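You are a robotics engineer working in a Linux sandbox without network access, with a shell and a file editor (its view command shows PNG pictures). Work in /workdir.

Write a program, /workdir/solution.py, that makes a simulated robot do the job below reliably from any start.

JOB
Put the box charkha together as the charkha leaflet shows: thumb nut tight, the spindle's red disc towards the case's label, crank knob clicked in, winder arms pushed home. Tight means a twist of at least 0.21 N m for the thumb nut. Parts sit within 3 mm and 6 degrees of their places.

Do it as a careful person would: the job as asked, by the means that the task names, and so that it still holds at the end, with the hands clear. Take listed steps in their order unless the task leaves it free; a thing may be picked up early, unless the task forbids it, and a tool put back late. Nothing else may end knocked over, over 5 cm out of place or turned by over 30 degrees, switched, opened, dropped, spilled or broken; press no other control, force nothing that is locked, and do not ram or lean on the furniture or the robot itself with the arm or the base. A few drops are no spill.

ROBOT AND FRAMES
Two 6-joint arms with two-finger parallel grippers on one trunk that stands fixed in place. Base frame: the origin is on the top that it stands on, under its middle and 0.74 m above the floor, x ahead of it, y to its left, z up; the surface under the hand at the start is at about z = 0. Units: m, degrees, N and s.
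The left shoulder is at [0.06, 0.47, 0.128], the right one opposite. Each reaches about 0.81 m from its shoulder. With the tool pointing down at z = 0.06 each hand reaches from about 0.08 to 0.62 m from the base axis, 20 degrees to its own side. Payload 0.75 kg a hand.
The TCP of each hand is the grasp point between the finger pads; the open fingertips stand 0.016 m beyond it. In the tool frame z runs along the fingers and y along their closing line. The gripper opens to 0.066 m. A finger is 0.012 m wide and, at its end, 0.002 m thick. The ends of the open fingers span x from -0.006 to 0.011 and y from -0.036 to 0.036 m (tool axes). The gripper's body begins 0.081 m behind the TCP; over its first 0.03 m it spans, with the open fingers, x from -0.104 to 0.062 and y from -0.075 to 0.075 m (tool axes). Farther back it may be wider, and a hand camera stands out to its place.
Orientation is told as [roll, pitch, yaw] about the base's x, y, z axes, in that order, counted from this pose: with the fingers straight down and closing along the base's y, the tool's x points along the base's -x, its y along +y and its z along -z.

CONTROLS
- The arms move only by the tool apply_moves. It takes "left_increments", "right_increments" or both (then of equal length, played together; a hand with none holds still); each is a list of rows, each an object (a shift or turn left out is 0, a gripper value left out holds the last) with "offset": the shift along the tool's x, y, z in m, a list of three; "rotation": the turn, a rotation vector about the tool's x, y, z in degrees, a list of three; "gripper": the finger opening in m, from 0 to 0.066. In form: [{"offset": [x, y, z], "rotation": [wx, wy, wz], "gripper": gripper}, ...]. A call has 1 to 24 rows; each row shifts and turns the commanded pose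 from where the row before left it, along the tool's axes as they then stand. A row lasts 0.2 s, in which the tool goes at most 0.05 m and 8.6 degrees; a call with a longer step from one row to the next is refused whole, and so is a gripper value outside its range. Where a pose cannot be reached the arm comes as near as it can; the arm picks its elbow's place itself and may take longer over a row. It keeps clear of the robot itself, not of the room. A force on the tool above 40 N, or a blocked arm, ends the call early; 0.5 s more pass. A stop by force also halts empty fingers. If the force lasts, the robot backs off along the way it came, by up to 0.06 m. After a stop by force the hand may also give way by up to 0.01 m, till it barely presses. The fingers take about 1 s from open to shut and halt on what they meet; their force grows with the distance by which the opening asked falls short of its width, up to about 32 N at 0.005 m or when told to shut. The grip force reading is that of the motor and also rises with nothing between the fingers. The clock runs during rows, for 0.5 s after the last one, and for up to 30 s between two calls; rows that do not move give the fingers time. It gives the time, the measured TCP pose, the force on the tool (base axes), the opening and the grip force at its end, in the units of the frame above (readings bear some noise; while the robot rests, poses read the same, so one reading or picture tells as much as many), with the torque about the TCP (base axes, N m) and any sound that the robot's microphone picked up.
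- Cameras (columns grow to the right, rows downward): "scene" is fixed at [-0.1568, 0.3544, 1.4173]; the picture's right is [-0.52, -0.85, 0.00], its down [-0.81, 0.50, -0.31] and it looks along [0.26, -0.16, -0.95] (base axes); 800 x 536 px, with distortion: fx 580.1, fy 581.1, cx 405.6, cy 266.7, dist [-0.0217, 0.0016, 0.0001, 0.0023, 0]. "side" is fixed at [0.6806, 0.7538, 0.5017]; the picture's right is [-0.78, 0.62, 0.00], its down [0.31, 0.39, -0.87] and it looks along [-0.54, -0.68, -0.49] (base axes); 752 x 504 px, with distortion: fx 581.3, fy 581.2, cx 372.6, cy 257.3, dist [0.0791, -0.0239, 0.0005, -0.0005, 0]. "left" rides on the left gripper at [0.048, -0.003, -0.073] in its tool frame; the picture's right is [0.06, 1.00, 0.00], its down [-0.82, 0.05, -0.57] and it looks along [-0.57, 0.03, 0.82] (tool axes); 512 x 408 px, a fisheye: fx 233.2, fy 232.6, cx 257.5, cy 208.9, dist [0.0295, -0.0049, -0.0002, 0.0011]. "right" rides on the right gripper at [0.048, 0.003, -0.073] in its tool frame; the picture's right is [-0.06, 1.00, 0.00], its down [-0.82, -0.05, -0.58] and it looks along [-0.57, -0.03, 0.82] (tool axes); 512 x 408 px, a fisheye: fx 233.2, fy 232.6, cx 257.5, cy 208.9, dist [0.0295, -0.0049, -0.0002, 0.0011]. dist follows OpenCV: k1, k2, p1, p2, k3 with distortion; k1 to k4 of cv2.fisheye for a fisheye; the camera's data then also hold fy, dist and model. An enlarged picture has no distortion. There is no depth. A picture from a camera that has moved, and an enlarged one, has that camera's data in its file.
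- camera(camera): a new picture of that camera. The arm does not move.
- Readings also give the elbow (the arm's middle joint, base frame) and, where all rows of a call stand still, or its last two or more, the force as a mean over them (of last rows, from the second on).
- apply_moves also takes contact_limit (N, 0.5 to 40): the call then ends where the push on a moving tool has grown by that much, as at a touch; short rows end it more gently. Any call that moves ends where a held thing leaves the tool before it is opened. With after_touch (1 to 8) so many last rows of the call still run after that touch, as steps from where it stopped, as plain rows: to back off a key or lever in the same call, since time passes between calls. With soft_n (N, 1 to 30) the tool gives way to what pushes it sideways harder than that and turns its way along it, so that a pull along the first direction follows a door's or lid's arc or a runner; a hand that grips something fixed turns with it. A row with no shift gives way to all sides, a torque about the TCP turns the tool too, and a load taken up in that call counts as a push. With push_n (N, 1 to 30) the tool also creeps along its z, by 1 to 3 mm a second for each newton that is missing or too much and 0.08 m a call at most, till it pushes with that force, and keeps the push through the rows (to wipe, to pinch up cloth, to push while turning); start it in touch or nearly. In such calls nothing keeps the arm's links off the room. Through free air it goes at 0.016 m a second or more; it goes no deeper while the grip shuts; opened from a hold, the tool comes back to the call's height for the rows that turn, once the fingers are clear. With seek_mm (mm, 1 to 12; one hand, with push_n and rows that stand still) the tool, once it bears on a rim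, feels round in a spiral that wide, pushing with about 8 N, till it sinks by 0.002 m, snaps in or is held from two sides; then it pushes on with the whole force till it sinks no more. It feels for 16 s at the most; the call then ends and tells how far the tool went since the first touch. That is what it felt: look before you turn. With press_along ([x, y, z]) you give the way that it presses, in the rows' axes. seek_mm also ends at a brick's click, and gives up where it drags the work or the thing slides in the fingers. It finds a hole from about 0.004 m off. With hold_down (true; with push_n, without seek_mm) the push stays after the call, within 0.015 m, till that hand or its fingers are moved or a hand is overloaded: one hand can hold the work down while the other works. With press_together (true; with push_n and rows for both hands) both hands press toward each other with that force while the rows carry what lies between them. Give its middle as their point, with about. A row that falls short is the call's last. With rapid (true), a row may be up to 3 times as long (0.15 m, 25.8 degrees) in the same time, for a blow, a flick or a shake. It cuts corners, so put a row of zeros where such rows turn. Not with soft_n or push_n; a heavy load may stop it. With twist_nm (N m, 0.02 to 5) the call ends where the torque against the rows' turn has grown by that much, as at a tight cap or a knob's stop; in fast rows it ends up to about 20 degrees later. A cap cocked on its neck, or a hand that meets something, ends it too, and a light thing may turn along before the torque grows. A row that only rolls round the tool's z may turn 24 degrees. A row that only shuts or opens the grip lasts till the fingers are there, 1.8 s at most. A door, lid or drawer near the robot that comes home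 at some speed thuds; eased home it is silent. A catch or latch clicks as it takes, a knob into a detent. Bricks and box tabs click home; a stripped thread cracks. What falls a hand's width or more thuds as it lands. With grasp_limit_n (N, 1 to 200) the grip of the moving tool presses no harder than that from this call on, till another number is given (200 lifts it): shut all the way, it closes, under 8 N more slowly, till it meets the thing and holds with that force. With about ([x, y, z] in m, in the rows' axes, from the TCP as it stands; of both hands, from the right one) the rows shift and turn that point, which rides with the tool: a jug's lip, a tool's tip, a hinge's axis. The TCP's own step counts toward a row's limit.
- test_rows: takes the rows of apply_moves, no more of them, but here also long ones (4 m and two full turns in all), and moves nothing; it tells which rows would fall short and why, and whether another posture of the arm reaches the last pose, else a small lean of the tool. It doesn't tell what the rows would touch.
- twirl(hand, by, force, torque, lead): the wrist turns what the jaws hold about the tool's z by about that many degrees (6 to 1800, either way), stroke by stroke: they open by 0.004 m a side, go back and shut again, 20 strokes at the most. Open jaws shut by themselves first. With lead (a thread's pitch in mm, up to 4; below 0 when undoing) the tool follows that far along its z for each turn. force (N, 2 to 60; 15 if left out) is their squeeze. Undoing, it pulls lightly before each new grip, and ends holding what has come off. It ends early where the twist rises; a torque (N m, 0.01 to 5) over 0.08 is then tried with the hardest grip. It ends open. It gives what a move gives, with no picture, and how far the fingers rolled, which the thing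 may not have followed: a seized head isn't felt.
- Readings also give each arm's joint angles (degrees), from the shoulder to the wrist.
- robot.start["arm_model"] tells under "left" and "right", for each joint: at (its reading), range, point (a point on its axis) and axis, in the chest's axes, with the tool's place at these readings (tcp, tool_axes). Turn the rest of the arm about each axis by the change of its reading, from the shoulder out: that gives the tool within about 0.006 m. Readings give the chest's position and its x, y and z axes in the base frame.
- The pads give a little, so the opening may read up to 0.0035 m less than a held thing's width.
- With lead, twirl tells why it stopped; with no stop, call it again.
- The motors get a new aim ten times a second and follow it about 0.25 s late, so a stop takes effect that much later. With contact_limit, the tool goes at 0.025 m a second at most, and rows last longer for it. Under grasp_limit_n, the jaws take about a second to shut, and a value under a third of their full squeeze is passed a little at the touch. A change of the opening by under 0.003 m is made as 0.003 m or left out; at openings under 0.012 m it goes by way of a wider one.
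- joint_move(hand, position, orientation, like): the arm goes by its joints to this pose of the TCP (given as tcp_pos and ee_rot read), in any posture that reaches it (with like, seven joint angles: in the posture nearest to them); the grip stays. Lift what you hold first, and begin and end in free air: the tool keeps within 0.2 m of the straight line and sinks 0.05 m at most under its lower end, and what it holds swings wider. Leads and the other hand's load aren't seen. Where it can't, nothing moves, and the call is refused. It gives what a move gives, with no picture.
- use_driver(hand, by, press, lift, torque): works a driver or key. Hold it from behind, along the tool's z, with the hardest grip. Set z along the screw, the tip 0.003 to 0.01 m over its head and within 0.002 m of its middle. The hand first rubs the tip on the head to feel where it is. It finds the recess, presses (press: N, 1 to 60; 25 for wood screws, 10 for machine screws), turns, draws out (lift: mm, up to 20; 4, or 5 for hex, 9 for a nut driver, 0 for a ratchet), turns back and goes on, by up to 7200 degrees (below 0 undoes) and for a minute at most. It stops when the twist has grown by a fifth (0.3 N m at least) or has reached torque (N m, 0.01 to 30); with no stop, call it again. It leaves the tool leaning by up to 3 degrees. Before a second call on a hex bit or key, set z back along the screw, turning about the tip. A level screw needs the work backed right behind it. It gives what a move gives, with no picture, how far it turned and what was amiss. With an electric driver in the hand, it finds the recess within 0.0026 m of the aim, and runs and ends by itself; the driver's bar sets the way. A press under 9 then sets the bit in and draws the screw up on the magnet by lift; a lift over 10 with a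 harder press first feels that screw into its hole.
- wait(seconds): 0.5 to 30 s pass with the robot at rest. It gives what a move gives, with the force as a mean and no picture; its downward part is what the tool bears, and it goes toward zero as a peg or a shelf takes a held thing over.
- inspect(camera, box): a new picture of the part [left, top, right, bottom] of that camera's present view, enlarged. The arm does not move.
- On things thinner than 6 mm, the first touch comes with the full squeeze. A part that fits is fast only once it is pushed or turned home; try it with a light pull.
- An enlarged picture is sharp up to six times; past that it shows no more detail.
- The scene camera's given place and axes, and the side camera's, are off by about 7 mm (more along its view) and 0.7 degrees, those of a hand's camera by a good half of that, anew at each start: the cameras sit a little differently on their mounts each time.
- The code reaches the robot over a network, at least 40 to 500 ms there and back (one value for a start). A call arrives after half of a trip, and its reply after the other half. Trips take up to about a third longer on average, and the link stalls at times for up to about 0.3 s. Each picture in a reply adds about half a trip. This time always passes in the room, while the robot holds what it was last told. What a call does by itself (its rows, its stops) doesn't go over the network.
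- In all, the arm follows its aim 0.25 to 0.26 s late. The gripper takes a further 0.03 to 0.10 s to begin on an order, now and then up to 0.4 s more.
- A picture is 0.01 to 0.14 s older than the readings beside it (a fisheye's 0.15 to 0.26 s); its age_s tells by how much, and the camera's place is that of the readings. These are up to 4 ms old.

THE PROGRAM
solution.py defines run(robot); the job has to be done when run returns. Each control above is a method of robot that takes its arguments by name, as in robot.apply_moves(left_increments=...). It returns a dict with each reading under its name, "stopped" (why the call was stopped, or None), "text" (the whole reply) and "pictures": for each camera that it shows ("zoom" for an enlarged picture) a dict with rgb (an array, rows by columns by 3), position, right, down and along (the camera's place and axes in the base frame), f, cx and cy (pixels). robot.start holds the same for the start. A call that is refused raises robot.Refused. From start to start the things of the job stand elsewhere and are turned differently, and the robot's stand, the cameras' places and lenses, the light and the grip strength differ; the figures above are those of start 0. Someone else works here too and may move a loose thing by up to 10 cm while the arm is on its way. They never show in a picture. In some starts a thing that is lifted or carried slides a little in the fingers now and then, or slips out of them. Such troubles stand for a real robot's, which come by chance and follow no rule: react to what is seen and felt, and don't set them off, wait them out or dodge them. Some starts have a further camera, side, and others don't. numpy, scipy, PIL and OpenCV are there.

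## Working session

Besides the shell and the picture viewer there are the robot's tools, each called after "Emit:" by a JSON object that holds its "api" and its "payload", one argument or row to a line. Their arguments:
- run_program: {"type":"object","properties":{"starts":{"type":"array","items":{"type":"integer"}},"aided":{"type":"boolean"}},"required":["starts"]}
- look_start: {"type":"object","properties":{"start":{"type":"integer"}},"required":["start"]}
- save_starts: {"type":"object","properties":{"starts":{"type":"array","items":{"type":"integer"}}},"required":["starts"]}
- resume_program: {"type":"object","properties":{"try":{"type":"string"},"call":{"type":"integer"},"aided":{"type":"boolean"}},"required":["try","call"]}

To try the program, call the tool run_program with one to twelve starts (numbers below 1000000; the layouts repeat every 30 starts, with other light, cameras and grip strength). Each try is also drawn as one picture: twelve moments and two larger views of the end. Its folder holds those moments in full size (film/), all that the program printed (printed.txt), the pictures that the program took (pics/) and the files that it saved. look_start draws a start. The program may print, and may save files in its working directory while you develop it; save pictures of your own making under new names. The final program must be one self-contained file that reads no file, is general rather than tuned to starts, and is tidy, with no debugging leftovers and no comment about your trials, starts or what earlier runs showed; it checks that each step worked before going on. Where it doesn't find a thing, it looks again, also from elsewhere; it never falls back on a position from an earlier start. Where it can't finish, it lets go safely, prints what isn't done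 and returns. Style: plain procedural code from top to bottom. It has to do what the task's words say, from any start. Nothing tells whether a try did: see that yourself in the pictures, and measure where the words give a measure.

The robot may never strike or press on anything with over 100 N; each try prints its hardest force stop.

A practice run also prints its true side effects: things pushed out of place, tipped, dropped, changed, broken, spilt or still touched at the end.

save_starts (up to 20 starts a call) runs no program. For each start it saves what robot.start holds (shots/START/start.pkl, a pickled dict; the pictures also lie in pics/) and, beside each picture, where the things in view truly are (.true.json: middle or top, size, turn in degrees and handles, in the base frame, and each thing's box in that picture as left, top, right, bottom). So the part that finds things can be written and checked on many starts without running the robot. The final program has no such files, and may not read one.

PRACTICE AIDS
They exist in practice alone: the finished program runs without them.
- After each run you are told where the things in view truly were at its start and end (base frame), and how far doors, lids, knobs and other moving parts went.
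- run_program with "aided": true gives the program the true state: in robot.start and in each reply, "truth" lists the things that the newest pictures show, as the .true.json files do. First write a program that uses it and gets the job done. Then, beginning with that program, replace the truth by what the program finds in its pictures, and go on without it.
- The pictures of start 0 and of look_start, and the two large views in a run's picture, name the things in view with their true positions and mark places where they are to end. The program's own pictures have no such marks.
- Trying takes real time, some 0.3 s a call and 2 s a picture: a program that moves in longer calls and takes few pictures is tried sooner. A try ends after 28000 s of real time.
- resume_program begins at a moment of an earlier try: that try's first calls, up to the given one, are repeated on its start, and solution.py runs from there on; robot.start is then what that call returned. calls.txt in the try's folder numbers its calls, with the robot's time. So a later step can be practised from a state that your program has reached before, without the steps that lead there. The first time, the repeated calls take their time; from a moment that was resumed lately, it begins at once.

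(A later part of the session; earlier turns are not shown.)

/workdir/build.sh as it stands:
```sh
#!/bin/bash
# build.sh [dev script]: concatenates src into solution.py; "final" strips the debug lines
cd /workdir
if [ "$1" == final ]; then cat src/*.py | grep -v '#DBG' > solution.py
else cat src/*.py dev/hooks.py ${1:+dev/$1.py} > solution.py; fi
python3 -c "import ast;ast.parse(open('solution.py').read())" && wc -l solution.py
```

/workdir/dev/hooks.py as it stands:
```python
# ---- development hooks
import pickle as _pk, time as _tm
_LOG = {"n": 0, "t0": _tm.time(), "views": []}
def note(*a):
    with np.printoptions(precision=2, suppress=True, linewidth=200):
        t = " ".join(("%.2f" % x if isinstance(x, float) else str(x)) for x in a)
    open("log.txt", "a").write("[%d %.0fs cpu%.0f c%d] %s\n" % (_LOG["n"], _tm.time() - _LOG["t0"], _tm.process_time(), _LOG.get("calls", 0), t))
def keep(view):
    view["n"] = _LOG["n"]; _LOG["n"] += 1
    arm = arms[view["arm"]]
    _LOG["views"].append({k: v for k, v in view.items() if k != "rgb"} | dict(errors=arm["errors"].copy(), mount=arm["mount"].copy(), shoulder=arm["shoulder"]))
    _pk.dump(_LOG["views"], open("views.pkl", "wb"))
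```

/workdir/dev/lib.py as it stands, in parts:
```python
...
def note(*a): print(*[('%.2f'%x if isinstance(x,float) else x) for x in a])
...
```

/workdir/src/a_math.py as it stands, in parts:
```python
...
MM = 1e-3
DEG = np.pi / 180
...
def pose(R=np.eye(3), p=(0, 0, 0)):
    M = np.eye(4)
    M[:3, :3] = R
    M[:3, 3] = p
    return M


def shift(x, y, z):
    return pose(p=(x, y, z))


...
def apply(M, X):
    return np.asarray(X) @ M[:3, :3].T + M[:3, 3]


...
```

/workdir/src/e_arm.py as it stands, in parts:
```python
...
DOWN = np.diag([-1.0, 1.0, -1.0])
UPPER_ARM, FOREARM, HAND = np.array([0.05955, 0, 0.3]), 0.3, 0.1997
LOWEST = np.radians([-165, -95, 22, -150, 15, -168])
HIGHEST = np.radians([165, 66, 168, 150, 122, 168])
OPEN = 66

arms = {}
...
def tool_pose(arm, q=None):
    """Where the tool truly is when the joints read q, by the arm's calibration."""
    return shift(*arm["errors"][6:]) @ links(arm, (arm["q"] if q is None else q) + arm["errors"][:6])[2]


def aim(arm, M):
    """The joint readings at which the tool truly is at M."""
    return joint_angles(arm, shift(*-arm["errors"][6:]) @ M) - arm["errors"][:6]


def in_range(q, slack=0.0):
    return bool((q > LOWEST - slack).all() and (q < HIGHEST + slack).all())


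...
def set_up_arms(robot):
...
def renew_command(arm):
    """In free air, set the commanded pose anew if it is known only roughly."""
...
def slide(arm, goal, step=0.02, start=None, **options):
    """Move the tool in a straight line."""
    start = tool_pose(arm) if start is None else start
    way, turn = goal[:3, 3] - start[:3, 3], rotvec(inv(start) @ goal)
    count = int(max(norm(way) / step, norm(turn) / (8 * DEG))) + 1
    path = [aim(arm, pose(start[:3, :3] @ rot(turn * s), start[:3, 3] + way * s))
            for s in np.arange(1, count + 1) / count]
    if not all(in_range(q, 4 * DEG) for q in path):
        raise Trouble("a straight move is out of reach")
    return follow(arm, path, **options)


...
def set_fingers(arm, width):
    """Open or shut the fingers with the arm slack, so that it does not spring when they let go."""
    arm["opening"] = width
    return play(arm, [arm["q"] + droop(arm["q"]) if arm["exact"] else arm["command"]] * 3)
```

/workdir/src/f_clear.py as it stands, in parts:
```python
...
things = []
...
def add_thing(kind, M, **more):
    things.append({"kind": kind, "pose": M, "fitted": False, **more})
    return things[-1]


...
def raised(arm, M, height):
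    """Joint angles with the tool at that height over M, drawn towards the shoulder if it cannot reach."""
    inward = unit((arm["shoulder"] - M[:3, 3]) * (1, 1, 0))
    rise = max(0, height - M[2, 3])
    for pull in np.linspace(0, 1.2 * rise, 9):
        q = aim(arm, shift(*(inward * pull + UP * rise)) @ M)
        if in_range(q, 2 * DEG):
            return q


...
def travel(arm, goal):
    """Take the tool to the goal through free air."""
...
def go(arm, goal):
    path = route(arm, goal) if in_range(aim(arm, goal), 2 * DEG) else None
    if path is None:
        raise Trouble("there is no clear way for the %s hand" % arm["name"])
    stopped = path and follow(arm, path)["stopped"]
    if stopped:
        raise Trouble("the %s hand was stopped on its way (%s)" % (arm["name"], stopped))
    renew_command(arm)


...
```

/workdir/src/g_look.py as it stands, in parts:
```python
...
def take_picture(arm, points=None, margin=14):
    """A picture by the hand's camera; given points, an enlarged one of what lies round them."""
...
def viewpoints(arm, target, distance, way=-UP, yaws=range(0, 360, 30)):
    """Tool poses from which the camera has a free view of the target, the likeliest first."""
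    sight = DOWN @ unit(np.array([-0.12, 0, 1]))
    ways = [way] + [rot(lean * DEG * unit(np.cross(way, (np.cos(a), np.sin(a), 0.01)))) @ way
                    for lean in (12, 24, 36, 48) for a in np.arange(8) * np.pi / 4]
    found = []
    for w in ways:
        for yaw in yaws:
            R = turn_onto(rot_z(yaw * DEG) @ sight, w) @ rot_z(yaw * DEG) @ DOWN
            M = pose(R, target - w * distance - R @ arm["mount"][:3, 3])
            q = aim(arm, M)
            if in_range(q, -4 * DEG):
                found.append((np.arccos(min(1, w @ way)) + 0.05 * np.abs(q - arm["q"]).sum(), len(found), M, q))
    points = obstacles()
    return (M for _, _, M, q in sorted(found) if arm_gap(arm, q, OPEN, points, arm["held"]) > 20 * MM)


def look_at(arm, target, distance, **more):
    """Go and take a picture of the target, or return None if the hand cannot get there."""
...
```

```bash
cd /workdir
python3 - <<'E'
import re
p='/workdir/src/e_arm.py'; s=open(p).read()
s=s.replace('''LOWEST = np.radians([-165, -95, 22, -150, 15, -168])
HIGHEST = np.radians([165, 66, 168, 150, 122, 168])
''','''LOWEST = np.radians([-76, -100, 19, -165, 10, -173])
HIGHEST = np.radians([76, 69, 172, 165, 124, 173])
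LEEWAY = np.radians([2, 2, 11, 5, 3, 6])
''')
s=s.replace('''def in_range(q, slack=0.0):
    return bool((q > LOWEST - slack).all() and (q < HIGHEST + slack).all())
''','''def in_range(q, spare=0.0):
    return bool((q > LOWEST + spare * LEEWAY).all() and (q < HIGHEST - spare * LEEWAY).all())
''')
s=s.replace("in_range(q, 4 * DEG)","in_range(q)")
open(p,'w').write(s)
p='/workdir/src/f_clear.py'; s=open(p).read()
s=s.replace("in_range(q, 2 * DEG)","in_range(q, 0.3)").replace("in_range(aim(arm, goal), 2 * DEG)","in_range(aim(arm, goal))")
open(p,'w').write(s)
p='/workdir/src/g_look.py'; s=open(p).read()
s=s.replace("in_range(q, -4 * DEG)","in_range(q, 1.5)")
open(p,'w').write(s)
E
cat > dev/x_survey.py <<'E'
def run(robot):
    set_up_arms(robot)
    things.clear()
    add_thing("mast", np.eye(4))
    for arm in arms.values():
        add_thing("arm base", shift(*arm["shoulder"][:2], 0))
    guess = add_thing("unknown", np.eye(4), points=np.array([(x, y, min(.27,max(0.09,(x-.4)*1.4))) for x in np.arange(-.1, .8, .02) for y in np.arange(-.7, .7, .02)]))
    for arm in arms.values():
        renew_command(arm)
    for name, ys in (("right", (-0.3, -0.08)), ("left", (0.4, 0.16))):
        arm = arms[name]
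        travel(arm, pose(DOWN, (0.22, 0.25 * np.sign(ys[0]), 0.2)))
        for g in (20, 66):
            set_fingers(arm, g)
            take_picture(arm)
            take_picture(arm, apply(tool_pose(arm), np.array([(0, s * (g / 2 + 12), z) for s in (1, -1) for z in (-10, 16)]) * MM))
        for k, y in enumerate(ys):
            for x in (0.04, 0.2, 0.36, 0.52)[::1 - 2 * k]:
                v = look_at(arm, np.array([x, y, 0]), 0.33, yaws=(0,))
                note(name, x, y, v and v["tool"][:3, 3], v and np.degrees(v["q"]))
        for yaw, dist in ((-90, .24), (90, .24)):
            v = look_at(arm, np.array([.28, 0.0 if name == "right" else .13, 0.02]), dist, yaws=(yaw - 20, yaw, yaw + 20))
            note(name, yaw, v and v["tool"][:3, 3], v and np.degrees(v["q"]))
E
./build.sh x_survey
```

```text
852 solution.py
```

Emit:
{"api": "run_program", "payload": {
  "starts": [0,1,6,9,15,17,26,29,14,21]
}}

```text
start 0: the program ran to its end; ended at 62 s after 58 calls; force stops 0; side effects: none; picture: runs/013_start0/film.png
truly, at the start (base frame, m): brass bush middle [0.081, 0.063, 0.006], turned -117.0 degrees; brass bush middle [0.381, -0.194, 0.006], turned 129.0 degrees; large wheel middle [0.254, -0.268, 0.016], turned 6.0 degrees; small wheel middle [0.446, -0.325, 0.02], turned 142.0 degrees; spindle holder middle [0.421, 0.226, 0.023], turned 133.0 degrees; spindle middle [0.391, 0.043, 0.021], turned 169.0 degrees; winder hub middle [0.407, 0.388, 0.021], turned 135.0 degrees; winder arm middle [0.139, 0.067, 0.02], turned -82.0 degrees; winder arm middle [0.204, 0.334, 0.02], turned 121.0 degrees; winder arm middle [0.035, 0.332, 0.02], turned -136.0 degrees; winder arm middle [0.033, 0.109, 0.02], turned 73.0 degrees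; crank knob middle [0.462, -0.016, 0.009], turned 44.0 degrees; thumb nut middle [0.097, -0.091, 0.009], turned -148.0 degrees; charkha case middle [0.25, 0.03, 0.043], turned -90.0 degrees; spindle rest middle [0.388, 0.023, 0.013], turned -101.0 degrees; knob block middle [0.44, -0.095, 0.01], turned -90.0 degrees
truly, at the end (base frame, m): brass bush middle [0.081, 0.063, 0.006], turned -117.0 degrees; brass bush middle [0.381, -0.194, 0.006], turned 129.0 degrees; large wheel middle [0.254, -0.268, 0.016], turned 6.0 degrees; small wheel middle [0.446, -0.325, 0.02], turned 142.0 degrees; spindle holder middle [0.421, 0.226, 0.023], turned 133.0 degrees; spindle middle [0.391, 0.043, 0.021], turned 169.0 degrees; winder hub middle [0.407, 0.388, 0.021], turned 135.0 degrees; winder arm middle [0.139, 0.067, 0.02], turned -82.0 degrees; winder arm middle [0.204, 0.334, 0.02], turned 121.0 degrees; winder arm middle [0.035, 0.332, 0.02], turned -136.0 degrees; winder arm middle [0.033, 0.109, 0.02], turned 73.0 degrees; crank knob middle [0.462, -0.016, 0.009], turned 44.0 degrees; thumb nut middle [0.097, -0.091, 0.009], turned -148.0 degrees; charkha case middle [0.25, 0.03, 0.043], turned -90.0 degrees; spindle rest middle [0.388, 0.023, 0.013], turned -101.0 degrees; dobby lag middle [0.285, -0.422, 0.009], turned 0.0 degrees

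start 1: the program ran to its end; ended at 75 s after 58 calls; force stops 0; side effects: none; picture: runs/013_start1/film.png
truly, at the start (base frame, m): brass bush middle [0.509, 0.169, 0.006], turned 54.0 degrees; brass bush middle [0.128, 0.151, 0.006], turned 6.0 degrees; large wheel middle [0.152, -0.12, 0.016], turned -52.0 degrees; small wheel middle [0.379, -0.115, 0.02], turned -28.0 degrees; spindle holder middle [0.445, 0.352, 0.023], turned 175.0 degrees; spindle middle [0.43, 0.204, 0.021], turned -173.0 degrees; winder hub middle [0.49, 0.479, 0.021], turned -172.0 degrees; winder arm middle [0.271, 0.469, 0.02], turned -69.0 degrees; winder arm middle [0.475, 0.578, 0.02], turned 98.0 degrees; winder arm middle [0.197, 0.544, 0.02], turned 105.0 degrees; winder arm middle [0.396, 0.603, 0.02], turned 56.0 degrees; crank knob middle [0.414, 0.094, 0.009], turned 100.0 degrees; thumb nut middle [0.173, 0.087, 0.009], turned 128.0 degrees; dobby lag middle [0.335, -0.44, 0.009], turned 0.0 degrees; dobby lag middle [0.335, -0.384, 0.009], turned 0.0 degrees; dobby lag middle [0.335, -0.328, 0.009], turned 0.0 degrees
truly, at the end (base frame, m): brass bush middle [0.509, 0.169, 0.006], turned 54.0 degrees; brass bush middle [0.128, 0.151, 0.006], turned 6.0 degrees; large wheel middle [0.152, -0.12, 0.016], turned -52.0 degrees; small wheel middle [0.379, -0.115, 0.02], turned -28.0 degrees; spindle holder middle [0.445, 0.352, 0.023], turned 175.0 degrees; spindle middle [0.43, 0.204, 0.021], turned -173.0 degrees; winder hub middle [0.49, 0.479, 0.021], turned -172.0 degrees; winder arm middle [0.271, 0.469, 0.02], turned -69.0 degrees; winder arm middle [0.475, 0.578, 0.02], turned 98.0 degrees; winder arm middle [0.197, 0.544, 0.02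], turned 105.0 degrees; winder arm middle [0.396, 0.603, 0.02], turned 56.0 degrees; crank knob middle [0.414, 0.094, 0.009], turned 100.0 degrees; thumb nut middle [0.173, 0.087, 0.009], turned 128.0 degrees; charkha case middle [0.3, 0.18, 0.043], turned -90.0 degrees; spindle rest middle [0.433, 0.185, 0.013], turned -83.0 degrees; dobby lag middle [0.335, -0.44, 0.009], turned 0.0 degrees

start 6: the program ran to its end; ended at 80 s after 58 calls; force stops 0; side effects: none; picture: runs/013_start6/film.png
truly, at the start (base frame, m): brass bush middle [0.091, 0.081, 0.006], turned -163.0 degrees; brass bush middle [0.419, -0.094, 0.006], turned -34.0 degrees; large wheel middle [0.207, -0.211, 0.016], turned -89.0 degrees; small wheel middle [0.364, -0.244, 0.02], turned -76.0 degrees; spindle holder middle [0.448, 0.264, 0.023], turned -111.0 degrees; spindle middle [0.466, 0.072, 0.021], turned -174.0 degrees; winder hub middle [0.433, 0.365, 0.021], turned 108.0 degrees; winder arm middle [0.553, 0.39, 0.02], turned 149.0 degrees; winder arm middle [0.316, 0.34, 0.02], turned -131.0 degrees; winder arm middle [0.215, 0.404, 0.02], turned 98.0 degrees; winder arm middle [0.512, 0.156, 0.02], turned -85.0 degrees; crank knob middle [0.403, 0.022, 0.009], turned 70.0 degrees; thumb nut middle [0.166, 0.023, 0.009], turned 156.0 degrees; dobby lag middle [0.335, -0.484, 0.009], turned 0.0 degrees; dobby lag middle [0.335, -0.428, 0.009], turned 0.0 degrees; dobby lag middle [0.335, -0.54, 0.009], turned 0.0 degrees
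truly, at the end (base frame, m): brass bush middle [0.091, 0.081, 0.006], turned -163.0 degrees; brass bush middle [0.419, -0.094, 0.006], turned -34.0 degrees; large wheel middle [0.207, -0.211, 0.016], turned -89.0 degrees; small wheel middle [0.364, -0.244, 0.02], turned -76.0 degrees; spindle holder middle [0.448, 0.264, 0.023], turned -111.0 degrees; spindle middle [0.466, 0.072, 0.021], turned -174.0 degrees; winder hub middle [0.433, 0.365, 0.021], turned 108.0 degrees; winder arm middle [0.553, 0.39, 0.02], turned 149.0 degrees; winder arm middle [0.316, 0.34, 0.02], turned -131.0 degrees; winder arm middle [0.215, 0.404, 0.02], turned 98.0 degrees; winder arm middle [0.512, 0.156, 0.02], turned -85.0 degrees; crank knob middle [0.403, 0.022, 0.009], turned 70.0 degrees; thumb nut middle [0.166, 0.023, 0.009], turned 156.0 degrees; charkha case middle [0.3, 0.08, 0.043], turned -90.0 degrees; dobby lag middle [0.335, -0.428, 0.009], turned 0.0 degrees; dobby lag middle [0.335, -0.484, 0.009], turned 0.0 degrees

start 9: the program ran to its end; ended at 60 s after 58 calls; force stops 0; side effects: none; picture: runs/013_start9/film.png
truly, at the start (base frame, m): brass bush middle [0.472, -0.161, 0.006], turned 16.0 degrees; brass bush middle [0.146, -0.079, 0.006], turned 138.0 degrees; large wheel middle [0.221, -0.277, 0.016], turned -59.0 degrees; small wheel middle [0.383, -0.242, 0.02], turned -97.0 degrees; spindle holder middle [0.442, 0.242, 0.023], turned -101.0 degrees; spindle middle [0.475, 0.067, 0.021], turned 150.0 degrees; winder hub middle [0.334, 0.444, 0.021], turned -97.0 degrees; winder arm middle [0.098, 0.273, 0.02], turned -108.0 degrees; winder arm middle [0.133, 0.058, 0.02], turned -88.0 degrees; winder arm middle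 [0.521, 0.329, 0.02], turned 165.0 degrees; winder arm middle [0.286, 0.339, 0.02], turned 91.0 degrees; crank knob middle [0.402, -0.318, 0.009], turned -176.0 degrees; thumb nut middle [0.594, -0.25, 0.009], turned -139.0 degrees; charkha case middle [0.3, 0.03, 0.043], turned -90.0 degrees; knob block middle [0.49, -0.095, 0.01], turned -90.0 degrees; spindle rest middle [0.465, 0.05, 0.013], turned -120.0 degrees
truly, at the end (base frame, m): brass bush middle [0.472, -0.161, 0.006], turned 16.0 degrees; brass bush middle [0.146, -0.079, 0.006], turned 138.0 degrees; large wheel middle [0.221, -0.277, 0.016], turned -59.0 degrees; small wheel middle [0.383, -0.242, 0.02], turned -97.0 degrees; spindle holder middle [0.442, 0.242, 0.023], turned -101.0 degrees; spindle middle [0.475, 0.067, 0.021], turned 150.0 degrees; winder hub middle [0.334, 0.444, 0.021], turned -97.0 degrees; winder arm middle [0.098, 0.273, 0.02], turned -108.0 degrees; winder arm middle [0.133, 0.058, 0.02], turned -88.0 degrees; winder arm middle [0.521, 0.329, 0.02], turned 165.0 degrees; winder arm middle [0.286, 0.339, 0.02], turned 91.0 degrees; crank knob middle [0.402, -0.318, 0.009], turned -176.0 degrees; thumb nut middle [0.594, -0.25, 0.009], turned -139.0 degrees; charkha case middle [0.3, 0.03, 0.043], turned -90.0 degrees; dobby lag middle [0.335, -0.478, 0.009], turned 0.0 degrees; dobby lag middle [0.335, -0.422, 0.009], turned 0.0 degrees

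start 15: the program ran to its end; ended at 61 s after 58 calls; force stops 0; side effects: none; picture: runs/013_start15/film.png
truly, at the start (base frame, m): brass bush middle [0.141, -0.016, 0.006], turned 61.0 degrees; brass bush middle [0.383, 0.041, 0.006], turned 12.0 degrees; large wheel middle [0.082, -0.268, 0.016], turned 50.0 degrees; small wheel middle [0.255, -0.313, 0.02], turned -25.0 degrees; spindle holder middle [0.434, 0.179, 0.023], turned -87.0 degrees; spindle middle [0.443, 0.058, 0.021], turned 180.0 degrees; winder hub middle [0.397, 0.292, 0.021], turned 90.0 degrees; winder arm middle [0.082, -0.078, 0.02], turned -107.0 degrees; winder arm middle [0.011, 0.121, 0.02], turned -148.0 degrees; winder arm middle [0.493, 0.335, 0.02], turned 40.0 degrees; winder arm middle [0.272, 0.325, 0.02], turned 58.0 degrees; crank knob middle [0.383, -0.077, 0.009], turned -77.0 degrees; thumb nut middle [0.389, -0.166, 0.009], turned 5.0 degrees; knob block middle [0.411, -0.055, 0.01], turned -81.0 degrees; charkha case middle [0.25, 0.03, 0.043], turned -90.0 degrees; spindle rest middle [0.443, 0.038, 0.013], turned -90.0 degrees
truly, at the end (base frame, m): brass bush middle [0.141, -0.016, 0.006], turned 61.0 degrees; brass bush middle [0.383, 0.041, 0.006], turned 12.0 degrees; large wheel middle [0.082, -0.268, 0.016], turned 50.0 degrees; small wheel middle [0.255, -0.313, 0.02], turned -25.0 degrees; spindle holder middle [0.434, 0.179, 0.023], turned -87.0 degrees; spindle middle [0.443, 0.058, 0.021], turned 180.0 degrees; winder hub middle [0.397, 0.292, 0.021], turned 90.0 degrees; winder arm middle [0.082, -0.078, 0.02], turned -107.0 degrees; winder arm middle [0.011, 0.121, 0.02], turned -148.0 degrees; winder arm middle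 [0.493, 0.335, 0.02], turned 40.0 degrees; winder arm middle [0.272, 0.325, 0.02], turned 58.0 degrees; crank knob middle [0.383, -0.077, 0.009], turned -77.0 degrees; thumb nut middle [0.389, -0.166, 0.009], turned 5.0 degrees; charkha case middle [0.25, 0.03, 0.043], turned -90.0 degrees; dobby lag middle [0.285, -0.422, 0.009], turned 0.0 degrees; dobby lag middle [0.285, -0.478, 0.009], turned 0.0 degrees

start 17: the program ran to its end; ended at 68 s after 58 calls; force stops 0; side effects: none; picture: runs/013_start17/film.png
truly, at the start (base frame, m): brass bush middle [0.345, -0.338, 0.006], turned -110.0 degrees; brass bush middle [0.377, -0.123, 0.006], turned -136.0 degrees; large wheel middle [0.124, -0.296, 0.016], turned -54.0 degrees; small wheel middle [0.409, -0.202, 0.02], turned -173.0 degrees; spindle holder middle [0.054, 0.149, 0.023], turned 126.0 degrees; spindle middle [0.409, 0.055, 0.021], turned 156.0 degrees; winder hub middle [0.308, 0.297, 0.021], turned 75.0 degrees; winder arm middle [0.448, 0.292, 0.02], turned -68.0 degrees; winder arm middle [0.24, 0.374, 0.02], turned 9.0 degrees; winder arm middle [0.329, 0.451, 0.02], turned 160.0 degrees; winder arm middle [0.018, 0.266, 0.02], turned 88.0 degrees; crank knob middle [0.455, 0.181, 0.009], turned 43.0 degrees; thumb nut middle [0.495, -0.263, 0.009], turned -86.0 degrees; spindle rest middle [0.401, 0.036, 0.013], turned -114.0 degrees; charkha case middle [0.25, 0.03, 0.043], turned -90.0 degrees; knob block middle [0.44, -0.095, 0.01], turned -90.0 degrees
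truly, at the end (base frame, m): brass bush middle [0.345, -0.338, 0.006], turned -110.0 degrees; brass bush middle [0.377, -0.123, 0.006], turned -136.0 degrees; large wheel middle [0.124, -0.296, 0.016], turned -54.0 degrees; small wheel middle [0.409, -0.202, 0.02], turned -173.0 degrees; spindle holder middle [0.054, 0.149, 0.023], turned 126.0 degrees; spindle middle [0.409, 0.055, 0.021], turned 156.0 degrees; winder hub middle [0.308, 0.297, 0.021], turned 75.0 degrees; winder arm middle [0.448, 0.292, 0.02], turned -68.0 degrees; winder arm middle [0.24, 0.374, 0.02], turned 9.0 degrees; winder arm middle [0.329, 0.451, 0.02], turned 160.0 degrees; winder arm middle [0.018, 0.266, 0.02], turned 88.0 degrees; crank knob middle [0.455, 0.181, 0.009], turned 43.0 degrees; thumb nut middle [0.495, -0.263, 0.009], turned -86.0 degrees; charkha case middle [0.25, 0.03, 0.043], turned -90.0 degrees; spindle rest middle [0.401, 0.036, 0.013], turned -114.0 degrees; dobby lag middle [0.285, -0.478, 0.009], turned 0.0 degrees

start 26: the program ran to its end; ended at 65 s after 58 calls; force stops 0; side effects: none; picture: runs/013_start26/film.png
truly, at the start (base frame, m): brass bush middle [0.266, -0.239, 0.006], turned -37.0 degrees; brass bush middle [0.388, -0.331, 0.006], turned -61.0 degrees; large wheel middle [0.047, -0.252, 0.016], turned 12.0 degrees; small wheel middle [0.459, -0.235, 0.02], turned 28.0 degrees; spindle holder middle [0.016, 0.194, 0.023], turned -148.0 degrees; spindle middle [0.42, 0.055, 0.021], turned -156.0 degrees; winder hub middle [0.517, 0.34, 0.021], turned 12.0 degrees; winder arm middle [0.411, 0.354, 0.02], turned 53.0 degrees; winder arm middle [0.408, 0.205, 0.02], turned -23.0 degrees; winder arm middle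 [0.159, 0.301, 0.02], turned -135.0 degrees; winder arm middle [0.292, 0.363, 0.02], turned -93.0 degrees; crank knob middle [0.332, -0.277, 0.009], turned -46.0 degrees; thumb nut middle [0.369, -0.104, 0.009], turned -174.0 degrees; knob block middle [0.44, -0.095, 0.01], turned -90.0 degrees; charkha case middle [0.25, 0.03, 0.043], turned -90.0 degrees; spindle rest middle [0.428, 0.037, 0.013], turned -66.0 degrees
truly, at the end (base frame, m): brass bush middle [0.266, -0.239, 0.006], turned -37.0 degrees; brass bush middle [0.388, -0.331, 0.006], turned -61.0 degrees; large wheel middle [0.047, -0.252, 0.016], turned 12.0 degrees; small wheel middle [0.459, -0.235, 0.02], turned 28.0 degrees; spindle holder middle [0.016, 0.194, 0.023], turned -148.0 degrees; spindle middle [0.42, 0.055, 0.021], turned -156.0 degrees; winder hub middle [0.517, 0.34, 0.021], turned 12.0 degrees; winder arm middle [0.411, 0.354, 0.02], turned 53.0 degrees; winder arm middle [0.408, 0.205, 0.02], turned -23.0 degrees; winder arm middle [0.159, 0.301, 0.02], turned -135.0 degrees; winder arm middle [0.292, 0.363, 0.02], turned -93.0 degrees; crank knob middle [0.332, -0.277, 0.009], turned -46.0 degrees; thumb nut middle [0.369, -0.104, 0.009], turned -174.0 degrees; charkha case middle [0.25, 0.03, 0.043], turned -90.0 degrees; spindle rest middle [0.428, 0.037, 0.013], turned -66.0 degrees; dobby lag middle [0.285, -0.478, 0.009], turned 0.0 degrees

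start 29: the program ran to its end; ended at 79 s after 58 calls; force stops 0; side effects: none; picture: runs/013_start29/film.png
truly, at the start (base frame, m): brass bush middle [0.373, -0.151, 0.006], turned -71.0 degrees; brass bush middle [0.443, -0.181, 0.006], turned 59.0 degrees; large wheel middle [0.281, -0.298, 0.016], turned -177.0 degrees; small wheel middle [0.488, -0.271, 0.02], turned 70.0 degrees; spindle holder middle [-0.001, 0.267, 0.023], turned -49.0 degrees; spindle middle [0.397, 0.09, 0.021], turned 151.0 degrees; winder hub middle [0.402, 0.206, 0.021], turned -124.0 degrees; winder arm middle [0.409, 0.424, 0.02], turned 147.0 degrees; winder arm middle [0.378, 0.33, 0.02], turned 142.0 degrees; winder arm middle [0.466, 0.145, 0.02], turned -91.0 degrees; winder arm middle [0.179, 0.348, 0.02], turned 48.0 degrees; crank knob middle [0.143, -0.136, 0.009], turned 166.0 degrees; thumb nut middle [0.445, -0.369, 0.009], turned 3.0 degrees; spindle rest middle [0.387, 0.073, 0.013], turned -119.0 degrees; charkha case middle [0.25, 0.03, 0.043], turned -90.0 degrees; knob block middle [0.44, -0.095, 0.01], turned -90.0 degrees
truly, at the end (base frame, m): brass bush middle [0.373, -0.151, 0.006], turned -71.0 degrees; brass bush middle [0.443, -0.181, 0.006], turned 59.0 degrees; large wheel middle [0.281, -0.298, 0.016], turned -177.0 degrees; small wheel middle [0.488, -0.271, 0.02], turned 70.0 degrees; spindle holder middle [-0.001, 0.267, 0.023], turned -49.0 degrees; spindle middle [0.397, 0.09, 0.021], turned 151.0 degrees; winder hub middle [0.402, 0.206, 0.021], turned -124.0 degrees; winder arm middle [0.409, 0.424, 0.02], turned 147.0 degrees; winder arm middle [0.378, 0.33, 0.02], turned 142.0 degrees; winder arm middle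 [0.466, 0.145, 0.02], turned -91.0 degrees; winder arm middle [0.179, 0.348, 0.02], turned 48.0 degrees; crank knob middle [0.143, -0.136, 0.009], turned 166.0 degrees; thumb nut middle [0.445, -0.369, 0.009], turned 3.0 degrees; spindle rest middle [0.387, 0.073, 0.013], turned -119.0 degrees; charkha case middle [0.25, 0.03, 0.043], turned -90.0 degrees; dobby lag middle [0.285, -0.478, 0.009], turned 0.0 degrees

start 14: the program ran to its end; ended at 75 s after 58 calls; force stops 0; side effects: none; picture: runs/013_start14/film.png
truly, at the start (base frame, m): brass bush middle [0.158, 0.079, 0.006], turned 163.0 degrees; brass bush middle [0.243, -0.192, 0.006], turned -85.0 degrees; large wheel middle [0.108, -0.241, 0.016], turned -138.0 degrees; small wheel middle [0.451, -0.205, 0.02], turned -8.0 degrees; spindle holder middle [0.469, 0.229, 0.023], turned 97.0 degrees; spindle middle [0.429, 0.033, 0.021], turned 168.0 degrees; winder hub middle [0.497, 0.374, 0.021], turned -169.0 degrees; winder arm middle [0.234, 0.354, 0.02], turned -140.0 degrees; winder arm middle [0.345, 0.478, 0.02], turned -178.0 degrees; winder arm middle [0.303, 0.347, 0.02], turned 101.0 degrees; winder arm middle [0.381, 0.357, 0.02], turned -151.0 degrees; crank knob middle [0.191, -0.078, 0.009], turned 8.0 degrees; thumb nut middle [0.167, 0.003, 0.009], turned 130.0 degrees; spindle rest middle [0.425, 0.013, 0.013], turned -102.0 degrees; charkha case middle [0.3, 0.08, 0.043], turned -90.0 degrees; knob block middle [0.49, -0.045, 0.01], turned -90.0 degrees
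truly, at the end (base frame, m): brass bush middle [0.158, 0.079, 0.006], turned 163.0 degrees; brass bush middle [0.243, -0.192, 0.006], turned -85.0 degrees; large wheel middle [0.108, -0.241, 0.016], turned -138.0 degrees; small wheel middle [0.451, -0.205, 0.02], turned -8.0 degrees; spindle holder middle [0.469, 0.229, 0.023], turned 97.0 degrees; spindle middle [0.429, 0.033, 0.021], turned 168.0 degrees; winder hub middle [0.497, 0.374, 0.021], turned -169.0 degrees; winder arm middle [0.234, 0.354, 0.02], turned -140.0 degrees; winder arm middle [0.345, 0.478, 0.02], turned -178.0 degrees; winder arm middle [0.303, 0.347, 0.02], turned 101.0 degrees; winder arm middle [0.381, 0.357, 0.02], turned -151.0 degrees; crank knob middle [0.191, -0.078, 0.009], turned 8.0 degrees; thumb nut middle [0.167, 0.003, 0.009], turned 130.0 degrees; charkha case middle [0.3, 0.08, 0.043], turned -90.0 degrees; dobby lag middle [0.335, -0.428, 0.009], turned 0.0 degrees; dobby lag middle [0.335, -0.484, 0.009], turned 0.0 degrees

start 21: the program ran to its end; ended at 63 s after 58 calls; force stops 0; side effects: none; picture: runs/013_start21/film.png
truly, at the start (base frame, m): brass bush middle [0.493, 0.015, 0.006], turned 41.0 degrees; brass bush middle [0.487, 0.065, 0.006], turned 120.0 degrees; large wheel middle [0.249, -0.222, 0.016], turned 169.0 degrees; small wheel middle [0.498, -0.268, 0.02], turned 69.0 degrees; spindle holder middle [0.438, 0.286, 0.023], turned 176.0 degrees; spindle middle [0.458, 0.156, 0.021], turned 171.0 degrees; winder hub middle [0.403, 0.456, 0.021], turned -176.0 degrees; winder arm middle [0.346, 0.361, 0.02], turned -84.0 degrees; winder arm middle [0.164, 0.292, 0.02], turned 179.0 degrees; winder arm middle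 [0.575, 0.407, 0.02], turned -66.0 degrees; winder arm middle [0.208, 0.411, 0.02], turned 90.0 degrees; crank knob middle [0.441, -0.043, 0.009], turned 112.0 degrees; thumb nut middle [0.429, -0.112, 0.009], turned -156.0 degrees; knob block middle [0.49, -0.045, 0.01], turned -90.0 degrees; charkha case middle [0.3, 0.08, 0.043], turned -90.0 degrees; spindle rest middle [0.455, 0.136, 0.013], turned -99.0 degrees
truly, at the end (base frame, m): brass bush middle [0.493, 0.015, 0.006], turned 41.0 degrees; brass bush middle [0.487, 0.065, 0.006], turned 120.0 degrees; large wheel middle [0.249, -0.222, 0.016], turned 169.0 degrees; small wheel middle [0.498, -0.268, 0.02], turned 69.0 degrees; spindle holder middle [0.438, 0.286, 0.023], turned 176.0 degrees; spindle middle [0.458, 0.156, 0.021], turned 171.0 degrees; winder hub middle [0.403, 0.456, 0.021], turned -176.0 degrees; winder arm middle [0.346, 0.361, 0.02], turned -84.0 degrees; winder arm middle [0.164, 0.292, 0.02], turned 179.0 degrees; winder arm middle [0.575, 0.407, 0.02], turned -66.0 degrees; winder arm middle [0.208, 0.411, 0.02], turned 90.0 degrees; crank knob middle [0.441, -0.043, 0.009], turned 112.0 degrees; thumb nut middle [0.429, -0.112, 0.009], turned -156.0 degrees; charkha case middle [0.3, 0.08, 0.043], turned -90.0 degrees; spindle rest middle [0.455, 0.136, 0.013], turned -99.0 degrees; dobby lag middle [0.335, -0.428, 0.009], turned 0.0 degrees
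```

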